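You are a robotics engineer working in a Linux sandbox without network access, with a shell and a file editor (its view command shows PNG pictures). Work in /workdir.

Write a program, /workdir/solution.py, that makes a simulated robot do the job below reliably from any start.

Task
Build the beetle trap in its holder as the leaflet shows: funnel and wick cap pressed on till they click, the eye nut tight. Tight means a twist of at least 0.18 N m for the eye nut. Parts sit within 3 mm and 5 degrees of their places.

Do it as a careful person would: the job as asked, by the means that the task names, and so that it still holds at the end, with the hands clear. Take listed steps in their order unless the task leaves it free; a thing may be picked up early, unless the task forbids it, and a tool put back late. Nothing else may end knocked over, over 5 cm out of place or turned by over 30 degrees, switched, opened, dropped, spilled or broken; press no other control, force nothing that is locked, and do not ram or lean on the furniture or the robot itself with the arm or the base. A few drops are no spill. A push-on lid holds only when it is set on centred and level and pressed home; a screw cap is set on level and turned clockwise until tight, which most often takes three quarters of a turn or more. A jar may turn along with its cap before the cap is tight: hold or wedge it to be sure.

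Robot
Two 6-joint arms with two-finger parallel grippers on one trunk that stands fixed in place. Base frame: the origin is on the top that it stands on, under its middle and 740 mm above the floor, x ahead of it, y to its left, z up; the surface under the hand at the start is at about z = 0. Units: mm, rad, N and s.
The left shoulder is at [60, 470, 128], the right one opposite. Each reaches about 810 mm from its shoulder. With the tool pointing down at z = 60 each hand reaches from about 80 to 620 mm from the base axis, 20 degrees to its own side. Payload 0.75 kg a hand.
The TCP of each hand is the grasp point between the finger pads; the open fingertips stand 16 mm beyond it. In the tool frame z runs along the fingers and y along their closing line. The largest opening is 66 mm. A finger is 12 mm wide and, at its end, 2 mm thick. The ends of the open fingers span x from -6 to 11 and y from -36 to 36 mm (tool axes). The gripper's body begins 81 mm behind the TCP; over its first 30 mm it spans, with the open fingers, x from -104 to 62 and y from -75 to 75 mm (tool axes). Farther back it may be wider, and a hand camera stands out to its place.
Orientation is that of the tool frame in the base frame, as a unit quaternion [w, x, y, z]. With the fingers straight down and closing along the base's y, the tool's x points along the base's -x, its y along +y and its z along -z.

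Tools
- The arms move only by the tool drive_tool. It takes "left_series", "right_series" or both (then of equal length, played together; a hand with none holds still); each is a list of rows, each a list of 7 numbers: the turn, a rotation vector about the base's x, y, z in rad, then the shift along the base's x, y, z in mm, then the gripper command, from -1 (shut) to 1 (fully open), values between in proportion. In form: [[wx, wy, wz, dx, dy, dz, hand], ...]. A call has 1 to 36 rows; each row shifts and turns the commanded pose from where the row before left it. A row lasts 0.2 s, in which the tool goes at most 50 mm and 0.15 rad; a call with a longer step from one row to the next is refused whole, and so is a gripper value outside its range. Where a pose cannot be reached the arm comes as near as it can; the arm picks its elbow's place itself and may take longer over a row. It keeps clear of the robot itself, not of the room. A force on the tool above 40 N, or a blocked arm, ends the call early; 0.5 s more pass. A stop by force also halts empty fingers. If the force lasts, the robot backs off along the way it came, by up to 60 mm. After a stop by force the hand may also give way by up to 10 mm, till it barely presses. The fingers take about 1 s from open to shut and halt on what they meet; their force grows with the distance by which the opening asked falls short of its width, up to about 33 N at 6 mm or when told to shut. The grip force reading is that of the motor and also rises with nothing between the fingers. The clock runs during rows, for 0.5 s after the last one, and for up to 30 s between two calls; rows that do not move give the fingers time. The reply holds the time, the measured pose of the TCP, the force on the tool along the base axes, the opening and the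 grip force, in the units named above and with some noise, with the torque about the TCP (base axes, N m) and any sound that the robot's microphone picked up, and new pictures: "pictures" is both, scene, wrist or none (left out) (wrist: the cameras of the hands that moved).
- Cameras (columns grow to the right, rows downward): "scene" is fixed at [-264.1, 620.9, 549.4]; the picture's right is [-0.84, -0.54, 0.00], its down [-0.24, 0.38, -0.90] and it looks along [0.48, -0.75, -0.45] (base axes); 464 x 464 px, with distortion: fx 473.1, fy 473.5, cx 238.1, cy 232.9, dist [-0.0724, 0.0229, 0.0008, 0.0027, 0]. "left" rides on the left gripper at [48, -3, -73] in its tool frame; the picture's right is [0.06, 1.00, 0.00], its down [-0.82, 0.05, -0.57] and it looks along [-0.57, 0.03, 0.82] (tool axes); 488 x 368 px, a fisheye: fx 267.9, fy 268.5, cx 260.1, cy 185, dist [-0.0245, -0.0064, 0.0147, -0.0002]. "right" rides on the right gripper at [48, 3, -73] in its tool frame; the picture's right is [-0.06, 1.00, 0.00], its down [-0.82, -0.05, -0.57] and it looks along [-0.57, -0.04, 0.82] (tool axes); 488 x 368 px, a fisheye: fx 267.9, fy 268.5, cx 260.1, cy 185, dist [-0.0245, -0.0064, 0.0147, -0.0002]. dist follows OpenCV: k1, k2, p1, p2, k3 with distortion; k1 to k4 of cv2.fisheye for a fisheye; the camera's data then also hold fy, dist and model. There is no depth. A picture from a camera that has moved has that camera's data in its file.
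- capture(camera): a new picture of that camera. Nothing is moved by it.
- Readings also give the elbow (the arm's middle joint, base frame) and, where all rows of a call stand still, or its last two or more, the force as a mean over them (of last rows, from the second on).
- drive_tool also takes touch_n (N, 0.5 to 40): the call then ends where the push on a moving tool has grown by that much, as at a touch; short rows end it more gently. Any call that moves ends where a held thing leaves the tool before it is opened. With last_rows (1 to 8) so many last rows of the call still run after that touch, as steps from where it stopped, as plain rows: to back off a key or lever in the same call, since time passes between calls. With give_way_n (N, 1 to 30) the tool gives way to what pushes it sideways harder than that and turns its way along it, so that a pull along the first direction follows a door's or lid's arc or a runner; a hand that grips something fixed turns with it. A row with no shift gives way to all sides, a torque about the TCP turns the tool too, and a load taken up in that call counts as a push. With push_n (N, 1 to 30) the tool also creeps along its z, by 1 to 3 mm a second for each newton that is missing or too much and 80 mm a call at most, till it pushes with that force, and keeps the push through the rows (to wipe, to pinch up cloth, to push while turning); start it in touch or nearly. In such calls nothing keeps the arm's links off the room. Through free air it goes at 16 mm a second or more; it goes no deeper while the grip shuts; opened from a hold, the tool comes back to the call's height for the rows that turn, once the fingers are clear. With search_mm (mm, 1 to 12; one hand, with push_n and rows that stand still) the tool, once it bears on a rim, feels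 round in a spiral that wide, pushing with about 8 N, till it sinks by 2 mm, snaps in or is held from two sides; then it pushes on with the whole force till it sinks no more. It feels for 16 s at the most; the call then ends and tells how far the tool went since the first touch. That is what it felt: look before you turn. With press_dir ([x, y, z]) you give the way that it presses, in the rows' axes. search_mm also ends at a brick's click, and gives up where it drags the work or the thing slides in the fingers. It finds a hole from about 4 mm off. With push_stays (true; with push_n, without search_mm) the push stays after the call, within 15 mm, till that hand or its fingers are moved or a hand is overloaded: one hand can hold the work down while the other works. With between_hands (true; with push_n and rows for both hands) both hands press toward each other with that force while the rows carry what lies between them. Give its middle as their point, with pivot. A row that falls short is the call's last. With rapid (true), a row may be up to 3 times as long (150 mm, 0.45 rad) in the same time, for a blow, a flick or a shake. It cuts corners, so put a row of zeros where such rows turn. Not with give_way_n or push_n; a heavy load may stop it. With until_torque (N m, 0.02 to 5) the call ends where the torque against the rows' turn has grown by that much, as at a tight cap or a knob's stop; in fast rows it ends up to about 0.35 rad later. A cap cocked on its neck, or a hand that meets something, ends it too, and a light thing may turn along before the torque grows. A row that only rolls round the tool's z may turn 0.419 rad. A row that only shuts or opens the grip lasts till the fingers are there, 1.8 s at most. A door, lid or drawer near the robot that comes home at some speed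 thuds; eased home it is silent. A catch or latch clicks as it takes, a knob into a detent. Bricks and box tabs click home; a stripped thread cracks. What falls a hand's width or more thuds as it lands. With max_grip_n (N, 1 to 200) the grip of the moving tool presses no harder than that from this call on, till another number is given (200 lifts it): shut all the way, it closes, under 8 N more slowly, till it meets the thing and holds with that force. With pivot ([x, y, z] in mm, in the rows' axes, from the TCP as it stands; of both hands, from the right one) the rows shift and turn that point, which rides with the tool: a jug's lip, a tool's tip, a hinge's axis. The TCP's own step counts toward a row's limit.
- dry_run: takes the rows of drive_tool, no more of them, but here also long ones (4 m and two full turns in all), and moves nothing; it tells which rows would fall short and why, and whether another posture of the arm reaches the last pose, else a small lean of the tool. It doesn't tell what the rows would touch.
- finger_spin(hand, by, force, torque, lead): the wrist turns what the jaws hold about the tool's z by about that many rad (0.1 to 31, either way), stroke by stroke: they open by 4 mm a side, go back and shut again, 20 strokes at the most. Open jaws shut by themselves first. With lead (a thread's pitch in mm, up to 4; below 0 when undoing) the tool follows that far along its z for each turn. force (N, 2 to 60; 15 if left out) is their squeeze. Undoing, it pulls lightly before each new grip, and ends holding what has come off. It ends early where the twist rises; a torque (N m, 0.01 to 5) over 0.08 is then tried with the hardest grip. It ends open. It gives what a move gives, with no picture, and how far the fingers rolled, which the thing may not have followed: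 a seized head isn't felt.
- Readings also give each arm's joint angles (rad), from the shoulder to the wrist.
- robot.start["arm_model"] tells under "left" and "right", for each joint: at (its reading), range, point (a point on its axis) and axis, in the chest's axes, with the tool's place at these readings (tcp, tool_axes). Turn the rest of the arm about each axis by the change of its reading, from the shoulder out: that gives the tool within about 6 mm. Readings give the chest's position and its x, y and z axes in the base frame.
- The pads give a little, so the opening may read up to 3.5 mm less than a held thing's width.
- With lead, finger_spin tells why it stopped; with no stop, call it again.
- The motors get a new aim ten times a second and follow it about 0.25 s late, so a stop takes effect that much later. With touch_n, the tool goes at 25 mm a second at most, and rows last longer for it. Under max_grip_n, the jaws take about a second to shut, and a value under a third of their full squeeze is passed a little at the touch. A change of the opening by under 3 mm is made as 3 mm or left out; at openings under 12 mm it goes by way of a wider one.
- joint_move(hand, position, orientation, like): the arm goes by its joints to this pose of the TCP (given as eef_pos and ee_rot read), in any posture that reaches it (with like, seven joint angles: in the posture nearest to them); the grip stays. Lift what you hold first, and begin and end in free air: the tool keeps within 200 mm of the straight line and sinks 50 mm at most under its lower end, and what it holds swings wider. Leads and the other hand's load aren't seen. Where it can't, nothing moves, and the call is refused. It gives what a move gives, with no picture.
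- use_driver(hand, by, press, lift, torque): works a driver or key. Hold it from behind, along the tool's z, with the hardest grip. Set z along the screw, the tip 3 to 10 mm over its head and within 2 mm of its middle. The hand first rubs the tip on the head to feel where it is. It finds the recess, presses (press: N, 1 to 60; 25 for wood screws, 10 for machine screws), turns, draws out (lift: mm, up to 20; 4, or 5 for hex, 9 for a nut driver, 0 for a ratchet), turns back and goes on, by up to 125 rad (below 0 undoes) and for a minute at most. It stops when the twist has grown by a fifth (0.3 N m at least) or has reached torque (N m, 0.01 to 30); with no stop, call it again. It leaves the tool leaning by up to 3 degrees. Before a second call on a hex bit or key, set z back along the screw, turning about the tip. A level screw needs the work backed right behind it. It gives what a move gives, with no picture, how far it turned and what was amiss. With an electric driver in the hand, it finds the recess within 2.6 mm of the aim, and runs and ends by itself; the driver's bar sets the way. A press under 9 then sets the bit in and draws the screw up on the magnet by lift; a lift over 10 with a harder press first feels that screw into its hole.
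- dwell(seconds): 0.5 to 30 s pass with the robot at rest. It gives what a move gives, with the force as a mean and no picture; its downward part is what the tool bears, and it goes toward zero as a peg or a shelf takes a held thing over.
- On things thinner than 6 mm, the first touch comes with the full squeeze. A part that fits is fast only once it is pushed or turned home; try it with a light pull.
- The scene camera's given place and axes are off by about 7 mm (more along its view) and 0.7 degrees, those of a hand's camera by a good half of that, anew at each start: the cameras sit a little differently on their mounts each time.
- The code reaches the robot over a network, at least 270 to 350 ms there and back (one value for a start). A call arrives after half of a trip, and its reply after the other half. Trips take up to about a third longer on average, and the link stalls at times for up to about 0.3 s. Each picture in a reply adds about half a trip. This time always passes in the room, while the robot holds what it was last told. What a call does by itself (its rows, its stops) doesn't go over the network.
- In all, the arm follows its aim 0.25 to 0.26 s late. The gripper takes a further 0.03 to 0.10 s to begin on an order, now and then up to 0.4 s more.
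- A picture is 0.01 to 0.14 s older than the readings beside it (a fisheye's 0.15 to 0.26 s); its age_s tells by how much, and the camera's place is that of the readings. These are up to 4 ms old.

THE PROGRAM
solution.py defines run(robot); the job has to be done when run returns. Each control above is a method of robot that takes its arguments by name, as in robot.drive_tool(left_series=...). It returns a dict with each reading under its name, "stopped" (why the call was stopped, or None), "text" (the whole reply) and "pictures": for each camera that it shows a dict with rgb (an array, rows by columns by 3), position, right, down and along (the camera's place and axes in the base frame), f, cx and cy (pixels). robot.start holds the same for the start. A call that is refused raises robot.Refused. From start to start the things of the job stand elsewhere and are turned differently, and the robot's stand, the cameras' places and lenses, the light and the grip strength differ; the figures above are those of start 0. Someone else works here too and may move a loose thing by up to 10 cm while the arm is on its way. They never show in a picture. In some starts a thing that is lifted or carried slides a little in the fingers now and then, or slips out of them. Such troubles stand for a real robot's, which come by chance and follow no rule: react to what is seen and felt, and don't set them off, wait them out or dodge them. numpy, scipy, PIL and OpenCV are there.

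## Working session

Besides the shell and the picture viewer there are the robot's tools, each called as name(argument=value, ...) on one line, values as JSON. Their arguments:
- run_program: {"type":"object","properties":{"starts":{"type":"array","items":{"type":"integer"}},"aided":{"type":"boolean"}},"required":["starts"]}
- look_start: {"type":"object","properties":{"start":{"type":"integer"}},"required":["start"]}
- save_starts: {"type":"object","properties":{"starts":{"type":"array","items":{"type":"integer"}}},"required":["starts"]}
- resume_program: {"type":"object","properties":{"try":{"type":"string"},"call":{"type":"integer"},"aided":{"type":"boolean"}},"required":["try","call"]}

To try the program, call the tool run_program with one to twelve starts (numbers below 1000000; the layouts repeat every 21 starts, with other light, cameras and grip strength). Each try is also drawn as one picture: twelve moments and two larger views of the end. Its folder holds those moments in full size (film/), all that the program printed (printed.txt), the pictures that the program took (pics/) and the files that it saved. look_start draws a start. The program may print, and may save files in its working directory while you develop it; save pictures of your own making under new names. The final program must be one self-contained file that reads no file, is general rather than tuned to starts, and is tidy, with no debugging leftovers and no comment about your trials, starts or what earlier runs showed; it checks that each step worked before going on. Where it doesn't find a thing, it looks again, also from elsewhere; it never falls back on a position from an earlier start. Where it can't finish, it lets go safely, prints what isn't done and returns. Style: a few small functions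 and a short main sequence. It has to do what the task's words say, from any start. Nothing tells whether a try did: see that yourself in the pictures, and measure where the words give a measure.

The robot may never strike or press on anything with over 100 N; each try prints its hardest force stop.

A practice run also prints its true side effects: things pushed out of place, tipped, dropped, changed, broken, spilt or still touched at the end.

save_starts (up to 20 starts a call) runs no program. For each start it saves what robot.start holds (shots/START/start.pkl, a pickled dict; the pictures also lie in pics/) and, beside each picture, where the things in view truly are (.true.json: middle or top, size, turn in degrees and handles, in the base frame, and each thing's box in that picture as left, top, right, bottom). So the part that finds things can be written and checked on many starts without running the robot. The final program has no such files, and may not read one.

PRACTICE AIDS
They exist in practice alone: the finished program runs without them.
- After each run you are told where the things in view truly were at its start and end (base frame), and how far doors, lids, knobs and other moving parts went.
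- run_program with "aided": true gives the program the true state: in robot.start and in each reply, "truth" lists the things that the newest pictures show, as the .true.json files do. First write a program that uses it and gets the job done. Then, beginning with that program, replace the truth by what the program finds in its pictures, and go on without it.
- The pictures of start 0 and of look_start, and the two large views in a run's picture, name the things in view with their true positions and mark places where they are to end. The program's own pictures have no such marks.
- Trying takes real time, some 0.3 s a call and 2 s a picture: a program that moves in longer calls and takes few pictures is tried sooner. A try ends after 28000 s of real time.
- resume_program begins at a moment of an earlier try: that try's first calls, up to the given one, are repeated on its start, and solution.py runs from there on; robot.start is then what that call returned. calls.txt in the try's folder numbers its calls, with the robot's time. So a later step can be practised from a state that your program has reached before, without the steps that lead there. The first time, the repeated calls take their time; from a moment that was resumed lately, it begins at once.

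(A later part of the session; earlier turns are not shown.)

```bash
cd /workdir && cat src/30_kinematics.py src/40_arm.py src/45_calibration.py
```

```text
# ---------------------------------------------------------------- the arms' geometry

UPPER_ARM, FOREARM, HAND = np.array([59.5, 0., 300.]), 300., 200.
LOWEST = np.array([-2.95, -1.7, .3, -2.95, .2, -2.95])
HIGHEST = np.array([2.95, 1.18, 3.05, 2.95, 2.13, 2.95])
FLANGE = about(Y_AXIS, 90)


def links(shoulder, q):
    """Poses of the upper arm, the forearm, the wrist and the tool."""
    upper = shift(*shoulder) @ turn([0, 0, q[0]]) @ turn([0, q[1], 0])
    fore = upper @ shift(*UPPER_ARM) @ turn([0, q[2] - np.pi / 2, 0])
    wrist = fore @ shift(FOREARM) @ turn([q[3], 0, 0]) @ turn([0, q[4], 0])
    return upper, fore, wrist, wrist @ turn([q[5], 0, 0]) @ shift(HAND) @ FLANGE


def joints_for(shoulder, tool):
    """Elbow-up joint angles for a tool pose; the arm is stretched towards it if it is too far."""
    w = tool[:3, 3] - HAND * tool[:3, 2] - shoulder
    a, d = np.linalg.norm(UPPER_ARM), np.linalg.norm(w)
    heading, rise = np.arctan2(w[1], w[0]), np.arctan2(w[2], np.hypot(w[0], w[1]))
    up = rise + np.arccos(np.clip((a * a + d * d - FOREARM ** 2) / (2 * a * d), -1, 1))
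    out = rise - np.arccos(np.clip((FOREARM ** 2 + d * d - a * a) / (2 * FOREARM * d), -1, 1))
    lean = np.arctan2(UPPER_ARM[2], UPPER_ARM[0]) - up
    M = turn([0, out, 0]) @ turn([0, 0, -heading]) @ tool @ FLANGE.T
    return np.array([heading, lean, np.pi / 2 - lean - out, np.arctan2(M[1, 0], -M[2, 0]),
                     np.arccos(np.clip(M[0, 0], -1, 1)), np.arctan2(M[0, 1], M[0, 2])])


def read_pose(reply, side):
    T = shift(*reply[side + "_eef_pos"])
    T[:3, :3] = Rotation.from_quat(np.roll(reply[side + "_ee_rot"], -1)).as_matrix()
    return T


def camera_pose(picture):
    return frame(picture["right"], picture["along"], picture["position"])


# ---------------------------------------------------------------- an arm and its camera

# Likely errors of the readings: joints, camera shift and turn, base shift and tilt, link lengths.
ERROR_SIZES = np.r_[np.array([.7, .5, .5, 2, 2, 2]) * DEG, [4.] * 3, [.25 * DEG] * 3,
                    [2.] * 3, [.3 * DEG] * 2, [1.] * 3]
FRICTION = np.array([0, .007, .007, 0, .003, 0])
FRICTION_PER_MM, SAG_PER_MM = 2e-5, 4.2e-5
STIFFNESS = np.array([130, 275, 400, 38, 80, 10]) * 1e3
OPEN = 66.


class Trouble(Exception):
    """A step did not go as it should."""


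class Lost(Trouble):
    """A part is no longer where it was thought to be."""

    def __init__(self, part, how):
        super().__init__(f"the {part.name} {how}")
        part.last_pose, part.pose = part.pose, None


class Arm:
    """Its poses are true ones, as far as `errors` accounts for the faults of the readings."""

    def __init__(self, robot, side, things):
        self.robot, self.side, self.things, self.other = robot, side, things, None
        self.shoulder = np.array([60., 470. if side == "left" else -470., 128.])
        self.errors, self.heading, self.wood = np.zeros(len(ERROR_SIZES)), np.zeros(6), np.zeros(2)
        self.fingers, self.load, self.hold, self.held_width, self.clicked = 1., None, None, 0., False
        self.note(robot.start)
        self.goal, self.aim = self.joints, self.joints + self.lead(self.joints)
        picture = robot.start["pictures"][side]
        self.lens = Lens(picture)
        self.mount = inv(self.read) @ camera_pose(picture)

    def note(self, reply):
        self.reply, self.read = reply, read_pose(reply, self.side)
        self.width = reply[self.side + "_grip_width"]
        self.clicked |= bool(re.search("heard:.*(snap|click)", reply["text"]))
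        if self.load:
            self.load.pose = self.pose @ self.hold

    def carry(self, part, hold=None):
        """From now on the part (or nothing) moves with the tool; hold is its pose in the tool's axes."""
        self.load, self.hold = part, hold
        if part:
            part.pose = self.pose @ hold

    def tool_at(self, q, errors=None):
        e = self.errors if errors is None else errors
        upper, fore, _, tool = links(np.zeros(3), q + e[:6])
        tool[:3, 3] += upper[:3, 0] * e[17] + upper[:3, 2] * e[18] + fore[:3, 0] * e[19]
        return nudge(shift(*self.shoulder), np.r_[e[12:17], 0]) @ tool

    def camera_in_tool(self, errors=None):
        return nudge(self.mount, (self.errors if errors is None else errors)[6:12])

    def joints_at(self, pose):
        """The joint readings at which the tool truly has this pose."""
        q = joints_for(self.shoulder, pose) - self.errors[:6]
        plain = links(self.shoulder, q + self.errors[:6])[3]
        return joints_for(self.shoulder, plain @ inv(self.tool_at(q)) @ pose) - self.errors[:6]

    @property
    def joints(self):
        return joints_for(self.shoulder, self.read)

    @property
    def pose(self):
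        return self.tool_at(self.joints)

    def body(self, q=None):
        q = self.joints if q is None else q
        (upper, fore, *_), tool = links(self.shoulder, q + self.errors[:6]), self.tool_at(q)
        return [Thing("upper arm", UPPER_LINK, pose=upper), Thing("forearm", FORE_LINK, pose=fore),
                Thing("palm", PALM, pose=tool), *fingers_at(tool, self.width)]

    def lead(self, q):
        """How far beyond q the soft joints have to aim, against weight and friction."""
        reach = np.hypot(*links(np.zeros(3), q)[2][:2, 3])
        lead = self.heading * FRICTION
        lead[1] += reach * (self.heading[1] * FRICTION_PER_MM - SAG_PER_MM)
        return lead

    def rows_through(self, path, moving, afresh):
        rows, extra = [], self.aim - self.goal - self.lead(self.goal)
        for q in path:
            self.heading = np.clip(self.heading + moving * (q - self.goal) / .003, -1, 1)
            extra *= np.exp(-afresh * effort(self.goal, q) / 150)
            self.goal, before, self.aim = q, self.aim, q + self.lead(q) + extra
            step = gap(links(self.shoulder, before)[3], links(self.shoulder, self.aim)[3])
            parts = int(max(np.linalg.norm(step[:3]) / 48, np.linalg.norm(step[3:]) / .145)) + 1
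            rows += [np.roll(step / parts, 3)] * parts
        return rows

    def play(self, path, rest=1, moving=True, afresh=False, **options):
        """Drive through the joint angles of the path, a row for each; tells if it got to the end.

        afresh lets the corrections that earlier moves have added to the aim fade on the way.
        """
        rows = self.rows_through(path, moving, afresh) + [np.zeros(6)] * rest
        for k in range(0, len(rows), 36):
            series = [[*map(float, row), self.fingers] for row in rows[k:k + 36]]
            self.note(self.robot.drive_tool(**{self.side + "_series": series}, **options))
            if self.reply["stopped"]:
                self.goal = self.aim = self.joints
                break
        if self.load and self.fingers == -1 and (self.width < .6 or "left the tool" in (self.reply["stopped"] or "")):
            part = self.load
            self.carry(None)
            raise Lost(part, "slipped out of the hand")
        return not self.reply["stopped"]

    def line(self, start, end, stride=20.):
        """Joint angles along a straight line, slower at both ends."""
        step = gap(start, end)
        count = int(1.5 * max(np.linalg.norm(step[:3]), 300 * np.linalg.norm(step[3:])) / stride) + 1
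        shares = (1 - np.cos(np.linspace(0, np.pi, count + 1)[1:])) / 2
        return [self.joints_at(nudge(start, step * s)) for s in shares]

    def glide(self, pose, stride=12., **options):
        """Go straight on from where the tool was last sent, even if something has held it back."""
        return self.play(self.line(self.tool_at(self.goal), pose, stride), **options)

    def move(self, pose, stride=12., **options):
        """Go straight on through free air, making up for what the last move fell short."""
        self.goal = self.joints
        return self.glide(pose, stride, **options)

    def push(self, pose, force, point):
        """Aim beyond the pose by as much as the joints give under this force at this point."""
        q, local = self.joints_at(pose), carry(inv(pose), point)
        levers = [(carry(self.tool_at(q + d), local) - carry(self.tool_at(q), local)) * 1e4 for d in np.eye(6) * 1e-4]
        return self.play(np.linspace(self.goal, q + levers @ force / STIFFNESS, 7)[1:], rest=3)

    def relax(self):
        """Take back what the aim lies beyond the place where the tool is held up."""
        self.play(np.linspace(self.goal, self.joints, 4)[1:], moving=False)

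    def set_fingers(self, width, **options):
        self.fingers = float(np.clip(2 * width / OPEN - 1, -1, 1))
        self.play([], rest=8, **options)

    def look(self):
        return View(self, self.robot.capture(camera=self.side)["pictures"][self.side], self.other.body())


def swing(start, end, stride=30.):
    """Joint angles on the straight way between two postures."""
    count = int(max(effort(start, end) / stride, abs(end - start).max() / .11)) + 1
    return [start + (end - start) * k / count for k in range(1, count + 1)]


def effort(start, end):
    """About how far the hand travels between two postures."""
    return np.linalg.norm((end - start) * [500, 500, 400, 180, 220, 140])


def fingers_at(tool, width):
    return [Thing("finger", shape, pose=tool @ shift(y=way * width / 2)) for shape, way in zip(FINGERS, (1, -1))]


@functools.lru_cache(32)
def finger_mask(arm, width):
    mask = np.zeros(arm.lens.size, np.uint8)
    for finger in fingers_at(inv(arm.camera_in_tool()), width):
        uv = arm.lens.pixels(carry(finger.pose, finger.shape.points))
        for low, high in itertools.pairwise(level[4] for level in FINGER_LEVELS):
            band = abs(finger.shape.points[:, 2] - (low + high) / 2) < (high - low) / 2 + .1
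            cv2.fillConvexPoly(mask, cv2.convexHull(uv[band].astype(np.int32)), 1)
    return cv2.dilate(mask | arm.lens.blind, np.ones((9, 9), np.uint8)) > 0


class Viewpoint:
    """Where a hand's camera is at these joint angles, and what of its picture is free."""

    def __init__(self, arm, joints, width, hands=()):
        self.arm, self.lens, self.joints, self.hands = arm, arm.lens, joints, hands
        self.pose = self.pose_for(arm.errors)
        self.masked = finger_mask(arm, round(width))

    def pose_for(self, errors):
        return self.arm.tool_at(self.joints, errors) @ self.arm.camera_in_tool(errors)

    def pixels(self, points):
        return self.lens.pixels(carry(inv(self.pose), points))

    def shows(self, uv):
        height, width = self.masked.shape
        x, y = np.clip(uv[..., 0], 0, width - 1).astype(int), np.clip(uv[..., 1], 0, height - 1).astype(int)
        return (x > 3) & (y > 3) & (x < width - 4) & (y < height - 4) & ~self.masked[y, x]


class View(Viewpoint):
    """A picture from a hand's camera."""

    def __init__(self, arm, picture, hands=()):
        super().__init__(arm, joints_for(arm.shoulder, camera_pose(picture) @ inv(arm.mount)), arm.width, hands)
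        self.rgb, self.colours = picture["rgb"], {}
        smooth = cv2.GaussianBlur(self.rgb.astype(np.float32), (0, 0), .6)
        self.tones = np.sqrt(smooth + 10)
        self.log = np.log(smooth + 8)
        self.chroma = self.log[..., [0, 2]] - self.log[..., 1:2]

    def likeness(self, colour):
        """How much each pixel looks like the colour, judged against the wood."""
        if not self.colours:
            r, b = np.moveaxis(self.chroma - self.arm.wood, 2, 0).astype(np.float32)
            red = ramp(r + 1.5 * b, .42, .62) * ramp(r, .1, .3)
            lit = ramp(self.log[..., 1] - np.median(self.log[~self.masked][::7, 1]), -1.2, -.8)
            glare = ramp(-r, .1, .16) * ramp(b, .25, .17)
            self.colours = dict(red=red, brown=ramp(r + b, .08, .2) * ramp(r, .08, .18) * (1 - red),
                                amber=ramp(-b, .1, .28) * ramp(r + b, .2, .05),
                                pale=ramp(b - r, .13, .27) * ramp(r, .1, 0) * lit * (1 - glare))
        return self.colours[colour]


# ---------------------------------------------------------------- calibration on the table's grain

def table_grid(step):
    x, y = np.meshgrid(np.arange(-70, 620, step), np.arange(-700, 640, step))
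    return np.dstack([x, y, 0 * x]).astype(np.float32)


def learn_looks(arm, views):
    """Find the wood's colour in this camera, and mask the fingers: they are dark in every view."""
    bright = np.percentile([v.rgb.max(2) for v in views], 70, axis=0)
    fingers = (bright < .62 * np.median(bright[:100, 100:])).astype(np.uint8)
    fingers = cv2.dilate(fingers, np.ones((9, 9), np.uint8)) > 0
    arm.wood = np.median(np.concatenate([v.chroma[~fingers] for v in views if v.pose[2, 2] < -.9]), 0)
    for view in views:
        view.masked = fingers


def grain_map(view, grid):
    """The wood grain as seen from straight above, and where this view shows it."""
    wood = (abs(view.chroma - view.arm.wood - [.02, -.03]) < [.11, .15]).all(2) & ~view.masked
    wood = cv2.morphologyEx(wood.astype(np.uint8), cv2.MORPH_CLOSE, np.ones((3, 3), np.uint8))
    wood = cv2.erode(wood, np.ones((5, 5), np.uint8), borderValue=0)
    uv = view.pixels(grid).astype(np.float32)
    near = ((grid - view.pose[:3, 3]) ** 2).sum(2) < 700 * view.pose[2, 3]
    shown = (cv2.remap(wood, uv, None, cv2.INTER_NEAREST) * near).astype(np.float32)
    grey = cv2.remap(view.log[..., :2].mean(2), uv, None, cv2.INTER_LINEAR) * shown
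    fine, coarse = (cv2.GaussianBlur(grey, (0, 0), s) / (cv2.GaussianBlur(shown, (0, 0), s) + 1e-6)
                    for s in (.8, 3.5))
    return np.clip(fine - coarse, -.04, .04) * shown, shown


def match_patch(patch, window):
    """Offset of a patch from the middle of a window and that offset's weights, or None."""
    score = cv2.matchTemplate(window, patch, cv2.TM_CCOEFF_NORMED)
    _, best, _, (x, y) = cv2.minMaxLoc(score)
    if best < .45 or min(x, y) < 1 or max(x, y) > len(score) - 2:
        return None
    s = score[y - 1:y + 2, x - 1:x + 2].astype(float)
    twist = (s[0, 2] + s[2, 0] - s[2, 2] - s[0, 0]) / 4
    peak = np.array([[2 * best - s[1, 2] - s[1, 0], twist], [twist, 2 * best - s[2, 1] - s[0, 1]]])
    if np.linalg.eigvalsh(peak)[0] < .005:
        return None
    offset = np.linalg.solve(peak, [s[1, 2] - s[1, 0], s[2, 1] - s[0, 1]]) / 2 + [x, y] - len(score) // 2
    return offset, np.linalg.cholesky(peak * 10 / (1.02 - best)).T


def grain_ties(views, step, reach, half=18):
    """Spots of the table seen in two views: the views' numbers, both rays, and weights."""
    grid, pad, ties = table_grid(step), half + reach, []
    maps, shown = zip(*(grain_map(view, grid) for view in views))
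    full = [cv2.blur(s, (2 * half + 1,) * 2)[pad:-pad:half + 4, pad:-pad:half + 4] > .7 for s in shown]
    for i, j in itertools.combinations(range(len(views)), 2):
        for a, b in np.argwhere(full[i] & full[j]) * (half + 4) + pad:
            match = match_patch(maps[i][a - half:a + half + 1, b - half:b + half + 1],
                                maps[j][a - pad:a + pad + 1, b - pad:b + pad + 1])
            if match:
                rays = [carry(inv(views[i].pose), grid[a, b]),
                        carry(inv(views[j].pose), grid[a, b] + [*match[0] * step, 0])]
                ties.append(((i, j), rays, match[1] / step))
    return [np.array(column) for column in zip(*ties)]


def tie_misfit(views, pairs, rays, weights):
    """How far apart the rays of each tie meet the table, and how that changes with the views' poses."""
    poses = np.array([view.pose for view in views])[pairs]
    d = np.einsum("nkij,nkj->nki", poses[..., :3, :3], rays)
    d *= (-poses[..., 2, 3] / d[..., 2])[..., None]
    spots = poses[..., :2, 3] + d[..., :2]
    along = np.concatenate([np.broadcast_to(np.eye(2), (len(d), 2, 2, 2)), -d[..., :2, None] / d[..., 2:, None]], 3)
    slopes = weights[:, None] @ np.concatenate([along, np.cross(d[:, :, None], along)], 3)
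    J, n = np.zeros((len(d), 2, len(views), 6)), np.arange(len(d))
    J[n, :, pairs[:, 0]], J[n, :, pairs[:, 1]] = slopes[:, 0], -slopes[:, 1]
    return np.einsum("nij,nj->ni", weights, spots[:, 0] - spots[:, 1]), J.reshape(2 * len(d), -1)


def apply_errors(arms, views, errors):
    """Hand out the arms' and the views' errors; returns how the views' poses change with them."""
    n = len(ERROR_SIZES)
    slopes = np.eye(6 * len(views), len(errors), 2 * n).reshape(len(views), 6, -1)
    for k, view in enumerate(views):
        own = slice(n * arms.index(view.arm), n * arms.index(view.arm) + n)
        view.arm.errors = errors[own]
        pose = view.pose_for(errors[own])
        view.pose = nudge(pose, errors[2 * n + 6 * k:][:6])
        slopes[k, :, own] = np.array([gap(pose, view.pose_for(errors[own] + d)) for d in np.eye(n) * 1e-4]).T * 1e4
    return slopes.reshape(6 * len(views), -1)


def calibrate(arms, views):
    """Find the errors of the readings that make all views of the table's grain agree."""
    for arm in arms:
        learn_looks(arm, [view for view in views if view.arm is arm])
    sizes = np.r_[ERROR_SIZES, ERROR_SIZES, np.tile([.2] * 3 + [.001] * 3, len(views))]
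    x = np.zeros(len(sizes))
    for step, reach, widths in ((2.5, 22, [20, 15, 10, 7, 5, 4, 3, 2, 2]), (2, 8, [5, 4, 3, 2, 1.5, 1.5]),
                                (1.25, 4, [2, 1.5, 1, 1, 1])):
        ties = grain_ties(views, step, reach)
        for width in widths:
            B = apply_errors(arms, views, x * sizes) * sizes
            misfit, J = tie_misfit(views, *ties)
            weighted = J.T * np.repeat(.5 / (1 + (misfit ** 2).sum(1) / width ** 2) ** 2, 2)
            x -= np.linalg.solve(B.T @ (weighted @ J) @ B + np.eye(len(x)), B.T @ (weighted @ misfit.ravel()) + x)
        apply_errors(arms, views, x * sizes)
    if np.median(np.linalg.norm(misfit, axis=1)) > 1.5:
        raise Trouble("the views of the table do not agree")
```

```bash
cd /workdir && cat src/50_fitting.py src/55_search.py
```

```text
# ---------------------------------------------------------------- fitting shapes to pictures

class Thing:
    """sure: the merit that proves a find; joined: it is part of the trap by now."""

    def __init__(self, name, shape, colour=None, pose=None, sure=.45):
        self.name, self.shape, self.colour, self.pose, self.sure = name, shape, colour, pose, sure
        self.joined, self.last_pose = False, None

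    @property
    def middle(self):
        return carry(self.pose, self.shape.middle)

    def hides(self, eye, points):
        local = inv(self.pose)
        return self.shape.hides(carry(local, eye), carry(local, points))


def sample(image, uv):
    return cv2.remap(image, uv.astype(np.float32), None, cv2.INTER_LINEAR, borderMode=cv2.BORDER_REPLICATE)


def seen_edges(view, thing, others):
    """The thing's edge samples in plain sight: points, pixels, outward normals there, and shares."""
    eye, shape, R = view.pose[:3, 3], thing.shape, thing.pose[:3, :3]
    k = shape.outline(carry(inv(thing.pose), eye))
    points = carry(thing.pose, shape.points[k])
    free = view.shows(view.pixels(points)) & (np.linalg.norm(points - eye, axis=1) > 45)
    for other in others:
        if other is not thing and free.any():
            free[free] = ~other.hides(eye, points[free])
    k, points = k[free], points[free]
    uv = view.pixels(points)
    normals = unit(view.pixels(points + .1 * shape.tangents[k] @ R.T) - uv)[:, ::-1] * [1, -1]
    outward = view.pixels(points + .1 * shape.sides[k].sum(1) @ R.T) - uv
    return points, uv, normals * np.where((normals * outward).sum(1) < 0, -1, 1)[:, None], shape.share[k]


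def find_edges(view, colour, uv, normals, reach):
    """Offset of the likeliest edge along each normal, and how clear it is."""
    s = np.arange(-reach - 1, reach + 1.1, .5)
    across = uv[:, None] + normals[:, None] * s[:, None]
    along = (normals[:, ::-1] * [1, -1])[:, None]
    profile = sum(sample(view.tones, across + along * a) for a in (-1, 0, 1)) / 3
    slope = np.linalg.norm(profile[:, 2:] - profile[:, :-2], axis=2)
    before, here, after = slope[:, :-2], slope[:, 1:-1], slope[:, 2:]
    inside = sample(view.likeness(colour), across[:, 2:-2] - 1.7 * normals[:, None])
    clear = np.clip((here - .12) / .45, 0, 1) * (here >= before) * (here >= after) * (.25 + .75 * inside)
    best = np.arange(len(uv)), (clear * np.exp(-1.4 * (s[2:-2] / reach) ** 2)).argmax(1)
    fine = .25 * (before - after)[best] / np.minimum((before + after - 2 * here)[best], -1e-6)
    return s[2:-2][best[1]] + np.clip(fine, -.5, .5), clear[best]


class Slack:
    """How far things and views may be off together: mm along and degrees about the axes of a pose."""

    def __init__(self, members, axes, shifts, turns):
        self.members, self.axes = members, axes
        self.sizes = np.r_[np.broadcast_to(shifts, 3), np.broadcast_to(turns, 3) * DEG]

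    def slopes(self, points, directions):
        """How far the points go along the directions for each of the six ways to be off."""
        R = self.axes[:3, :3]
        return np.c_[directions @ R, np.cross(points - self.axes[:3, 3], directions) @ R] * self.sizes

    def apply(self, step):
        for member in self.members:
            member.pose = self.axes @ nudge(shift(), step * self.sizes) @ inv(self.axes) @ member.pose


def loose(things, across, up, tilt, yaw):
    return Slack(things, shift(*things[0].middle), (across, across, up), (tilt, tilt, yaw))


def things_in(slacks):
    return list(dict.fromkeys(m for slack in slacks for m in slack.members if isinstance(m, Thing)))


def edges_of(view, slacks, others):
    """For each thing that has slack: its edges in the view, and how they shift as the slack is used."""
    things = things_in(slacks)
    for thing in things:
        points, uv, normals, share = seen_edges(view, thing, dict.fromkeys([*things, *others, *view.hands]))
        if len(points):
            g = np.array([((view.pixels(points + .01 * d) - uv) * normals).sum(1) * 100 for d in np.eye(3)]).T
            J = [((thing in s.members) - (view in s.members)) * s.slopes(points, g) for s in slacks]
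            yield thing, uv, normals, share, np.hstack(J)


def refine(slacks, views, others=(), reaches=(6, 5, 4, 3, 2, 2), view_slack=(.4, .1)):
    """Move things till their edges lie on the pictures' edges; returns the share that does, for each."""
    things, homes = things_in(slacks), [view.pose for view in views]
    slacks = slacks + [Slack([view], view.pose, *view_slack) for view in views]
    used = np.zeros(6 * len(slacks))
    for reach in reaches:
        blocks, support = [], {thing: np.array([0., 5.]) for thing in things}
        for view in views:
            for thing, uv, normals, share, J in edges_of(view, slacks, others):
                offsets, clear = find_edges(view, thing.colour, uv, normals, reach)
                blocks.append((offsets, clear * share, J))
                support[thing] += (clear * share) @ np.exp(-offsets ** 2 / 1.5), share.sum()
        if not blocks:
            break
        offsets, weights, J = (np.concatenate(column) for column in zip(*blocks))
        step = np.zeros(len(used))
        for width in np.array([1, .7, .5, .35, .3]) * reach:
            weighted = J.T * (weights / (1 + ((offsets - J @ step) / width) ** 2) ** 2)
            step = np.linalg.solve(weighted @ J + np.eye(len(used)), weighted @ offsets - used)
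        used += step
        for slack, own in zip(slacks, step.reshape(-1, 6)):
            slack.apply(own)
    for view, home in zip(views, homes):
        view.fitted, view.pose = view.pose, home
    return {thing: found / sought for thing, (found, sought) in support.items()}


def fit(slacks, views, others, tries=4, enough=.62, view_slack=(1.2, .25)):
    """The best of several refinements that set out from different guesses."""
    members = [*things_in(slacks), *views]
    homes, best = [member.pose for member in members], None
    for attempt in range(tries):
        for slack in slacks:
            if attempt and not any(view in slack.members for view in views):
                slack.apply(RANDOM.normal(size=6) * min(.4 + .2 * attempt, 1.5))
        support = refine(slacks, views, others, (12, 9, 7, 5, 4, 3, 2, 2), view_slack)
        if not best or sum(support.values()) > sum(best[0].values()) + .02:
            best = support, {thing: thing.pose for thing in support}
        for member, home in zip(members, homes):
            member.pose = home
        if min(list(best[0].values())[:2]) > enough:
            break
    for thing, pose in best[1].items():
        thing.pose = pose
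    return best[0]


# ---------------------------------------------------------------- searching for things

TABLE = np.array([[-60., -700.], [720., 450.]])


def resting(shape, tilt=0., spin=0., floor=0.):
    """The shape's pose when it rests, so tilted, with its middle over the origin."""
    T = about(X_AXIS, tilt) @ about(Z_AXIS, spin) @ shift(*-shape.middle)
    return shift(z=floor - carry(T, shape.points)[:, 2].min()) @ T


def colour_maps(views, colour, others):
    """For each view: the colour's likeness and a weight, nil where other things are in the way."""
    maps = []
    for view in views:
        free = (~view.masked).astype(np.uint8)
        for other in [*others, *view.hands]:
            points = carry(inv(view.pose) @ other.pose, other.shape.cloud)
            if points[:, 2].min() > 5:
                cv2.fillConvexPoly(free, cv2.convexHull(view.lens.pixels(points).astype(np.int32)), 0)
        maps.append((view, np.dstack([view.likeness(colour) * free, free]).astype(np.float32)))
    return maps


def occupancy(maps, points):
    """In what share of the views each point shows in the colour."""
    sums = np.zeros((*points.shape[:2], 2), np.float32)
    for view, image in maps:
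        local = carry(inv(view.pose), points).astype(np.float32)
        weight = np.minimum(1, (350 ** 2 / (local ** 2).sum(2)) ** 2)
        sums += cv2.remap(image, view.lens.pixels(local).astype(np.float32), None, cv2.INTER_LINEAR) * weight[..., None]
    return sums[..., 0] / (sums[..., 1] + .15)


def outline_scores(maps, shape, rest, places):
    """How well the colour fills the shape, and no more than it, at each place (x, y, yaw)."""
    core, halo = carry(rest, shape.core), carry(rest, shape.halo)
    local = np.r_[core, halo[halo[:, 2] > 0]]
    flat = (local[:, 0] + 1j * local[:, 1]) * np.exp(1j * places[:, 2:]) + places[:, :1] + 1j * places[:, 1:2]
    filled = occupancy(maps, np.dstack([flat.real, flat.imag, local[:, 2] + 0 * flat.real]))
    return filled[:, :len(core)].mean(1) - (filled[:, len(core):] ** 2).mean(1)


def likely_places(maps, shape, rest, area, step, count=2000):
    """Places (x, y, yaw) drawn where a patch of the colour stands out."""
    cells = np.dstack(np.meshgrid(*[np.arange(low, high, step) for low, high in area.T]))
    heights = np.percentile(carry(rest, shape.core)[:, 2], [20, 60])
    filled = np.mean([occupancy(maps, np.dstack([cells, 0 * cells[..., 0] + z])) for z in heights], 0)
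    patch, around = (cv2.GaussianBlur(filled, (0, 0), s * shape.radius / step, borderType=cv2.BORDER_CONSTANT)
                     for s in (.3, 1.5))
    odds = np.maximum(patch - around, 1e-3).ravel().astype(float) ** 3
    return np.c_[RANDOM.choice(cells.reshape(-1, 2), count, p=odds / odds.sum()), RANDOM.uniform(0, 2 * np.pi, count)]


def likely_poses(maps, shape, rest, area, count=3):
    """The best few poses, well apart, for a shape that rests so within the area; with their scores."""
    step = np.clip(shape.radius / 4, 4, 25)
    places = likely_places(maps, shape, rest, area, step)
    scores, found = outline_scores(maps, shape, rest, places), []
    while len(found) < count and len(places) and scores.max() > max([.08] + [.4 * f[0] for f in found]):
        near = np.linalg.norm(places[:, :2] - places[scores.argmax(), :2], axis=1) < .4 * shape.radius + 8
        best = places[near][np.argsort(-scores[near])[:8]]
        for across, yaw in ((1, .5), (.8, .3), (.5, .2), (.3, .15), (.1, 3), (.2, .1), (.1, .05)):
            tries = np.r_[best, np.repeat(best, 14, 0)]
            tries[len(best):] += RANDOM.normal(size=(14 * len(best), 3)) * [across * step, across * step, yaw]
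            tried = outline_scores(maps, shape, rest, tries)
            best = tries[np.argsort(-tried)[:8]]
        found.append((tried.max(), shift(*best[0, :2]) @ turn([0, 0, best[0, 2]]) @ rest))
        places, scores = places[~near], scores[~near]
    return found


def facing(views, point, count=8):
    """The nearest of the views that show the point."""
    views = [view for view in views if view.shows(view.pixels(point))]
    return sorted(views, key=lambda view: np.linalg.norm(view.pose[:3, 3] - point))[:count]


def search(thing, rests, views, others, area):
    """The thing's likeliest pose within the area, and a merit for it, up to 1."""
    maps, best = colour_maps(views, thing.colour, others), (0., None)
    tries = sorted((f for rest in rests for f in likely_poses(maps, thing.shape, rest, area)), key=lambda f: -f[0])
    for score, pose in tries[:5]:
        if score > .55 * tries[0][0]:
            trial = Thing(thing.name, thing.shape, thing.colour, pose)
            support = refine([loose([trial], 6, .5, .5, 10)], facing(views, trial.middle), others)[trial]
            best = max(best, (np.sqrt(score * support), trial.pose), key=lambda b: b[0])
    return best
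```

```bash
cd /workdir && cat src/60_planning.py src/65_kit.py src/70_finding.py
```

```text
# ---------------------------------------------------------------- reach and clearance

LONGEST = 596.
DOWN = about(Y_AXIS, 180)
PARKED = np.array([0, -40, 115, 0, 95, 0]) * DEG


class NoWay(Trouble):
    """No free way was found, and nothing has moved."""


def ease(arm, q):
    """How far (mm, roughly) a posture is from the arm's limits; below zero it is beyond them."""
    span = np.linalg.norm(links(np.zeros(3), q)[2][:3, 3])
    return min(LONGEST - span, 150 * (q - LOWEST).min(), 150 * (HIGHEST - q).min(), 150 * (2.2 - abs(q[3])))


@functools.lru_cache(64)
def hand_points(width):
    """Points on the hand, each with the room that it wants beyond the fingers' own."""
    fingers = [carry(finger.pose, finger.shape.cloud) for finger in fingers_at(np.eye(4), width)]
    points = np.concatenate([PALM.cloud, *fingers])
    return points, 5 * ramp(points[:, 2], -20, -100)


class Space:
    """What an arm has to keep clear of."""

    def __init__(self, arm, without=(), alone=False, extra=()):
        self.arm = arm
        things = [t for t in arm.things if t.pose is not None and t not in without and t is not arm.load]
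        things += [*extra, *([] if alone else arm.other.body())]
        self.tree = cKDTree(np.concatenate([carry(t.pose, t.shape.cloud) for t in things]))

    def around(self, points, spare=0.):
        distance = self.tree.query(points, distance_upper_bound=32)[0]
        return min(20., (np.minimum(distance, points[:, 2] + 2) - spare).min())

    def clearance(self, q, width, load=None):
        """The least room (mm, 20 at most) around the arm, its hand and the points of its load."""
        upper, fore = links(self.arm.shoulder, q + self.arm.errors[:6])[:2]
        tool, (hand, spare) = self.arm.tool_at(q), hand_points(round(width))
        own = carry(inv(fore) @ tool, PALM.cloud[PALM.cloud[:, 2] > -141])
        rooms = [self.around(carry(tool, hand), spare),
                 self.around(np.r_[carry(upper, UPPER_LINK.cloud), carry(fore, FORE_LINK.cloud)], 10.),
                 np.linalg.norm(own - np.clip(own * X_AXIS, 0, 260), axis=1).min() - 30]
        return min(rooms + ([] if load is None else [self.around(carry(tool, load))]))

    def room(self, stops):
        """The least of ease and clearance over several poses of the tool, each with its opening."""
        postures = [self.arm.joints_at(pose) for pose, _ in stops]
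        room = min(ease(self.arm, q) + 3 for q in postures)
        if any(effort(a, b) > 600 for a, b in itertools.pairwise(postures)):
            return -1.
        for q, (_, width) in zip(postures, stops):
            if room > 0:
                room = min(room, self.clearance(q, width))
        return room


def random_via(arm, start, end, scatter):
    """A posture somewhere between two others; every other one keeps the hand as tilted as it is at either end."""
    via = start + (end - start) * RANDOM.uniform() + [0, -.15, -.05, 0, 0, 0] + RANDOM.normal(size=6) * scatter
    if RANDOM.uniform() < .5:
        return via
    tool = arm.tool_at((start, end)[RANDOM.integers(2)]) @ shift(z=-RANDOM.uniform(0, 100))
    towards = (arm.tool_at(via) - tool)[:3, 3] * RANDOM.uniform()
    return arm.joints_at(nudge(tool, np.r_[towards, 0, 0, RANDOM.normal() * 2 * scatter]))


def find_way(arm, end):
    """Postures that lead to the end, clear of everything; the open vial is not tipped on the way."""
    space, start, width = Space(arm), arm.joints, max(arm.width, (arm.fingers + 1) * OPEN / 2)
    load = arm.load and carry(arm.hold, arm.load.shape.cloud[::2])
    ends = [(q, space.clearance(q, width, load)) for q in (start, end)]

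    def tipped(q):
        return tilt_of(arm.tool_at(q) @ arm.hold) if arm.load and arm.load.shape is VIAL else 0

    def passable(a, b, room):
        postures, steepest = swing(a, b, 18.), max(tipped(start), tipped(end)) + 30
        return all(tipped(q) < steepest
                   and space.clearance(q, width, load) >= min(room, *(c - 1.5 + .06 * effort(q, e) for e, c in ends))
                   for q in RANDOM.permutation(postures))

    if passable(start, end, 16):
        return [end]
    trees = [[start]], [[end]]
    for attempt in range(900):
        via, room = random_via(arm, start, end, min(.1 + attempt / 150, .7)), 16 - attempt / 180
        if ease(arm, via) < 0 or space.clearance(via, width, load) < room + 2:
            continue
        reached = []
        for tree in trees:
            nearest = sorted(tree, key=lambda way: effort(way[0], way[-1]) + 1.5 * effort(way[-1], via))[:2]
            reached.append(next((way + [via] for way in nearest if passable(way[-1], via, room)), None))
            tree += [reached[-1]] if reached[-1] else []
        if all(reached):
            return reached[0][1:] + reached[1][-2::-1]
    raise NoWay(f"the {arm.side} arm finds no free way")


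def travel(arm, end):
    arm.goal = arm.joints
    stops = [arm.joints, *find_way(arm, end)]
    path = [q for a, b in itertools.pairwise(stops) for q in swing(a, b, 22. if arm.load else 32.) + [b]]
    if not arm.play(path, afresh=True):
        raise Trouble(f"the {arm.side} arm was stopped on its way")


def park(arm):
    if effort(arm.joints, PARKED) > 60:
        try:
            travel(arm, PARKED)
        except NoWay:
            travel(arm.other, PARKED)
            travel(arm, PARKED)


# ---------------------------------------------------------------- choosing where to look from

def viewpoints(arm, target, distances, avoid=(), rises=(5, 25, 45, 70)):
    """Places around the target from which the arm can look at it, with the fingers open."""
    space, camera = Space(arm, extra=avoid), shift(*-arm.camera_in_tool()[:3, 3])
    hands, now = arm.other.body(), arm.joints
    for rise, distance in itertools.product(rises, distances):
        for heading in np.arange(RANDOM.uniform(0, 15), 360, 15 / np.cos(rise * DEG)):
            way = carry(about(Z_AXIS, heading) @ about(Y_AXIS, -rise), X_AXIS)
            tools = [frame(Z_AXIS, -way, target + way * distance) @ about(Z_AXIS, roll) @ about(Y_AXIS, 20) @ camera
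                     for roll in range(0, 360, 45)]
            postures = [q for q in (joints_for(arm.shoulder, tool) - arm.errors[:6] for tool in tools)
                        if ease(arm, q) > 12]
            postures = sorted(postures, key=lambda q: effort(now, q) + 150 * abs(q[3]))[:4]
            q = next((q for q in postures if space.clearance(q, OPEN) > 16), None)
            if q is not None:
                yield Viewpoint(arm, q, OPEN, hands)


def worth(view, slacks, others):
    """How much the view would tell about each way to be off: its information matrix."""
    unsure = slacks + [Slack([view], view.pose, 1.2, .25)]
    total = np.eye(6 * len(unsure)) + sum(J.T * share * .1 @ J for *_, share, J in edges_of(view, unsure, others))
    return np.linalg.inv(np.linalg.inv(total)[:-6, :-6]) - np.eye(6 * len(slacks))


def observe(arm, target, slacks, others, count, taken=(), avoid=(), distances=(130, 190)):
    """Pictures from where they best tell how the first thing with slack lies to the second, or to the table."""
    part, base = (things_in(slacks) + [None])[:2]
    points = np.repeat(carry(part.pose, part.shape.core), 3, 0)
    directions = np.tile(np.eye(3), (len(part.shape.core), 1))
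    G = np.hstack([((part in s.members) - (base in s.members)) * s.slopes(points, directions) for s in slacks])
    told = np.eye(6 * len(slacks)) + sum(worth(view, slacks, others) for view in taken)
    offers = {place: worth(place, slacks, others) for place in viewpoints(arm, target, distances, avoid)}
    views = []
    while offers and len(views) < count:
        now = arm.joints
        place = min(offers, key=lambda p: np.log(np.trace(np.linalg.solve(told + offers[p], G.T @ G)))
                    + effort(now, p.joints) / 3000 + sum(200 / (50 + effort(v.joints, p.joints)) / 4 for v in views))
        offer = offers.pop(place)
        with contextlib.suppress(NoWay):
            views.append(look_from(arm, place.joints))
            told += offer
    return views


def look_from(arm, posture):
    arm.fingers = 1.
    travel(arm, posture)
    return arm.look()


# ---------------------------------------------------------------- the kit

Grip = collections.namedtuple("Grip", "pose width cost")


def pinches(point, width, yaws, leans, depth=4., cost=0.):
    """Grips in a part's axes: the pads meet at the point, and the hand leans by so many degrees."""
    return [Grip(shift(*point) @ about(Z_AXIS, yaw) @ DOWN @ about(Y_AXIS, lean) @ shift(-3, 0, -depth), width, cost)
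            for yaw in yaws for lean in leans]


def opening(grip):
    return min(OPEN, grip.width + 13)


def reachable(shape, grips):
    """Those of the grips that the open hand gets to without touching the shape."""
    tree = cKDTree(shape.cloud)
    return [grip for grip in grips if all(
        tree.query(carry(grip.pose @ shift(z=back), hand_points(opening(grip))[0]), distance_upper_bound=3)[0].min() > 2
        for back in (0, -15, -30))]


class Part(Thing):
    """rests: how it usually lies about; falls: how else it may land; stands: how it may be set down."""

    def __init__(self, name, shape, colour, sure, grips, rests, falls=(), stands=None, squeeze=200, spare_grips=()):
        super().__init__(name, shape, colour, sure=sure)
        self.grips, self.spare_grips, self.squeeze = reachable(shape, grips), spare_grips, squeeze
        self.rests, self.falls = ([resting(shape, *lie) for lie in lies] for lies in (rests, falls))
        self.stands = self.rests[:1] if stands is None else [resting(shape, *lie) for lie in stands]
        self.round = shape in (VIAL, CAP, NUT, ROOF)


def make_fin(name):
    grips = [grip for x, z in ((-18, 112), (2, 112), (23, 112), (18, 88), (-15, 70), (2, 62), (18, 52))
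             for grip in pinches((x, 0, z), 3., (0, 180), range(-95, 96, 10), 0.)]
    by_edges = [Grip(frame(way * Z_AXIS, side * Y_AXIS, (-4.75, 0, 21)) @ shift(-3, 0, -14), 56.5, 5.)
                for way in (1, -1) for side in (1, -1)]
    spares = [grip for x, z, lean in ((-16, 20, 180), (14, 60, 95), (-14, 60, -95), (0, 108, 0))
              for grip in pinches((x, 0, z), 3., (0,), (lean,), 0.) + pinches((x, 0, z), 3., (180,), (-lean,), 0.)]
    return Part(name, FIN, "red", .42, grips + by_edges, [], [(90,), (-90,)], [], spare_grips=spares)


def make_nut():
    grips = (pinches((0, 0, 9.5), 20., (0, 180), range(-20, 21, 5), 9.)
             + pinches((0, 0, 9.5), 20., (90, 270), [*range(-130, -39, 5), *range(40, 131, 5)], 9.))
    by_eye = [grip for x in (-12.8, 12.8) for grip in pinches((x, 0, 32.5), 6.2, (90, 270), (-76, 76), 11.5, 6.)]
    return Part("nut", NUT, "pale", .52, grips + by_eye, [(104,), (0,)])


def make_parts():
    square, round_, upright = range(0, 360, 90), range(0, 360, 30), [(0,)]
    return [
        Part("roof", ROOF, "red", .42, pinches((0, 0, 20), 32., range(0, 360, 20), range(-30, 31, 10), 11.), upright),
        *[make_fin(f"fin {k}") for k in (1, 2, 3, 4)],
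        Part("funnel", FUNNEL, "red", .42, pinches((0, 0, 125), 20.6, square, range(-90, 91, 15), 0.),
             [(0,), (54,)], [(117, 0), (117, 30), (117, 60)]),
        Part("jar", JAR, "pale", .42, pinches((0, 0, 58), 54., square, range(-60, 61, 15))
             + pinches((0, 0, 38), 54., square, (-135, 135), cost=3.), upright, [(90,), (180,)], [(0,), (90,)], 20),
        Part("strainer", STRAINER, "pale", .43, pinches((0, 0, 53), 9.4, round_, range(-40, 41, 10), 10.)
             + pinches((0, 0, 47), 9.4, round_, (-75, -60, 60, 75), 12., 1.), upright, [(110,)]),
        Part("cap", CAP, "pale", .58, pinches((0, 0, 8.5), 22., round_, range(-30, 31, 10), 11.)
             + pinches((0, 0, 8), 22., round_, (-130, -50, 50, 130), 11., 1.), upright, [(90,), (157,)], [(0,), (90,)]),
        make_nut(),
        Part("vial", VIAL, "amber", .3, pinches((0, 0, 46), 26., round_, range(-60, 61, 15), 12.5), upright, [(83,)])]


def fixtures():
    return [Thing("mast foot", MAST_FOOT, pose=shift()), Thing("mast", MAST, pose=shift()),
            Thing("left foot", ARM_FOOT, pose=shift(60, 470)), Thing("right foot", ARM_FOOT, pose=shift(60, -470))]


def named(things, name):
    return next(thing for thing in things if thing.name == name)


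def known(things, but=None):
    return [thing for thing in things if thing.pose is not None and thing is not but]


# ---------------------------------------------------------------- finding things

SURVEY = {
    "left": [(-25, -25, 110, -35, 95, -35), (-25, -15, 105, -35, 65, -120), (-45, 10, 75, -35, 80, -150),
             (-35, 10, 70, -40, 120, -100), (-55, 20, 50, -25, 115, -60), (-105, -20, 110, 40, 105, -75),
             (-105, -40, 120, 35, 75, 145), (-70, 10, 70, 35, 85, 80), (-65, 25, 40, 20, 110, 110),
             (-55, 20, 55, 35, 115, 140), (30, -45, 120, -30, 85, 85)],
    "right": [(85, -40, 115, -40, 95, -110), (85, -20, 105, -30, 105, -90), (70, 10, 75, -30, 75, -125),
              (55, 15, 55, -30, 120, -115), (25, -20, 110, -40, 85, -75), (-10, 0, 75, -20, 110, -120),
              (-30, -30, 115, 40, 95, 65), (-30, 10, 65, 20, 105, 145), (-40, -45, 125, 15, 60, 145),
              (30, 25, 45, 35, 110, 130), (55, 25, 45, 35, 100, 85), (80, -30, 115, -35, 100, 95),
              (65, -40, 115, 35, 85, 50), (60, -15, 100, 30, 105, 35)]}


def first_survey(arms):
    """Pictures of the whole table, from high above all that stands on it."""
    for arm in arms:
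        arm.glide(shift(z=max(0., 275 - arm.pose[2, 3])) @ arm.pose)
    views = []
    arms[1].play(swing(arms[1].goal, PARKED))
    for arm in arms:
        for posture in SURVEY[arm.side]:
            arm.play(swing(arm.goal, np.array(posture) * DEG), rest=2)
            views.append(arm.look())
    return views


def survey(arms):
    """Pictures of the whole table, from those places that are clear of what has been built."""
    views = []
    for arm in arms:
        park(arm.other)
        for posture in np.array(SURVEY[arm.side]) * DEG:
            if Space(arm).clearance(posture, OPEN) > 18:
                with contextlib.suppress(NoWay):
                    views.append(look_from(arm, posture))
    return views


def around(point, reach):
    return np.clip([point[:2] - reach, point[:2] + reach], *TABLE)


def find(thing, rests, views, others, area=TABLE):
    """Search the views for the thing; tells if it was found beyond doubt, and only then sets its pose."""
    best = 0., None
    for _ in range(3):
        if best[0] < thing.sure + .08:
            best = max(best, search(thing, rests, views, others, area), key=lambda found: found[0])
    DBG("find", thing.name, best[0], best[1] is not None and best[1][:3, 3], best[1] is not None and tilt_of(best[1]))
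    if best[0] > thing.sure:
        thing.pose = best[1]
    return best[0] > thing.sure


def find_part(part, rests, views, things):
    """Search near the part's last place, then the whole table, and then in and on the holder."""
    others, holder = known(things, part), named(things, "holder")
    areas = [TABLE] if part.last_pose is None else [around(part.last_pose[:3, 3], 170), TABLE]
    if any(find(part, rests, views, others, area) for area in areas) or holder.pose is None:
        return
    others.remove(holder)
    for floor, reach in ((8, 24), (36, 60)) if part.shape.radius < 40 else ():
        if find(part, [shift(z=floor) @ rest for rest in rests], views, others, around(holder.middle, reach)):
            return


def find_rack(views, things):
    """The fins show where the rack is, and the rack which way they point."""
    tops, rack = Thing("fin tops", FIN_TOPS, "red", sure=.36), named(things, "rack")
    if not find(tops, [resting(FIN_TOPS, floor=44)], views, known(things)):
        return
    views = facing(views, tops.middle)
    ways = [Thing("rack", RACK, "brown", tops.pose @ about(Z_AXIS, angle)) for angle in (0, 180)]
    way = np.argmax([refine([loose([way], .5, .1, .1, .3)], views, [tops], (3, 2))[way] for way in ways])
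    rack.pose = tops.pose @ about(Z_AXIS, 180 * way)
    for k, y in enumerate(SLOTS, 1):
        named(things, f"fin {k}").pose = rack.pose @ shift(0, y, 8)


def find_all(views, things):
    """Find what is missing, big things first, so that they are not taken for small ones."""
    for name in ("roof", "rack", "funnel", "holder", "leaflet", "jar", "strainer", "cap", "nut", "vial"):
        thing = named(things, name)
        if thing.pose is not None:
            continue
        if name == "rack":
            find_rack(views, things)
        elif isinstance(thing, Part):
            find_part(thing, thing.rests, views, things)
        elif find(thing, [resting(thing.shape)], views, known(things)) and name == "holder":
            thing.pose = max((thing.pose @ Q for Q in QUARTERS), key=lambda pose: pose[0, 0])


def find_site(arms, things):
    """Nothing is moved before all that is big enough to be in the way has been found."""
    big = [thing for thing in things if thing.shape.radius > 50]
    if any(thing.pose is None for thing in big):
        find_all(survey(arms), things)
    for thing in big:
        if thing.pose is None:
            raise Trouble(f"the {thing.name} is not to be seen")


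def shows_at(part, pose, views, things):
    """Whether the views show the part at or near this pose; if so, that becomes its pose."""
    trial = Thing(part.name, part.shape, part.colour, pose)
    support = fit([loose([trial], 3, 1, 1, 3)], facing(views, trial.middle), known(things, part), 3, .5, (.6, .15))
    DBG("hunch", part.name, support[trial], trial.pose[:3, 3])
    if support[trial] > part.sure:
        part.pose = trial.pose
    return support[trial] > part.sure


def find_again(arms, part, hunches):
    """Look for a lost part: at the poses where it may well be, and then lying any way up."""
    views, things = survey(arms), arms[0].things
    if not any(shows_at(part, pose, views, things) for pose in hunches):
        find_part(part, part.rests + part.falls, views, things)
    KEEP(views, arms)
    if part.pose is None:
        raise Trouble(f"the {part.name} is not to be seen")
```

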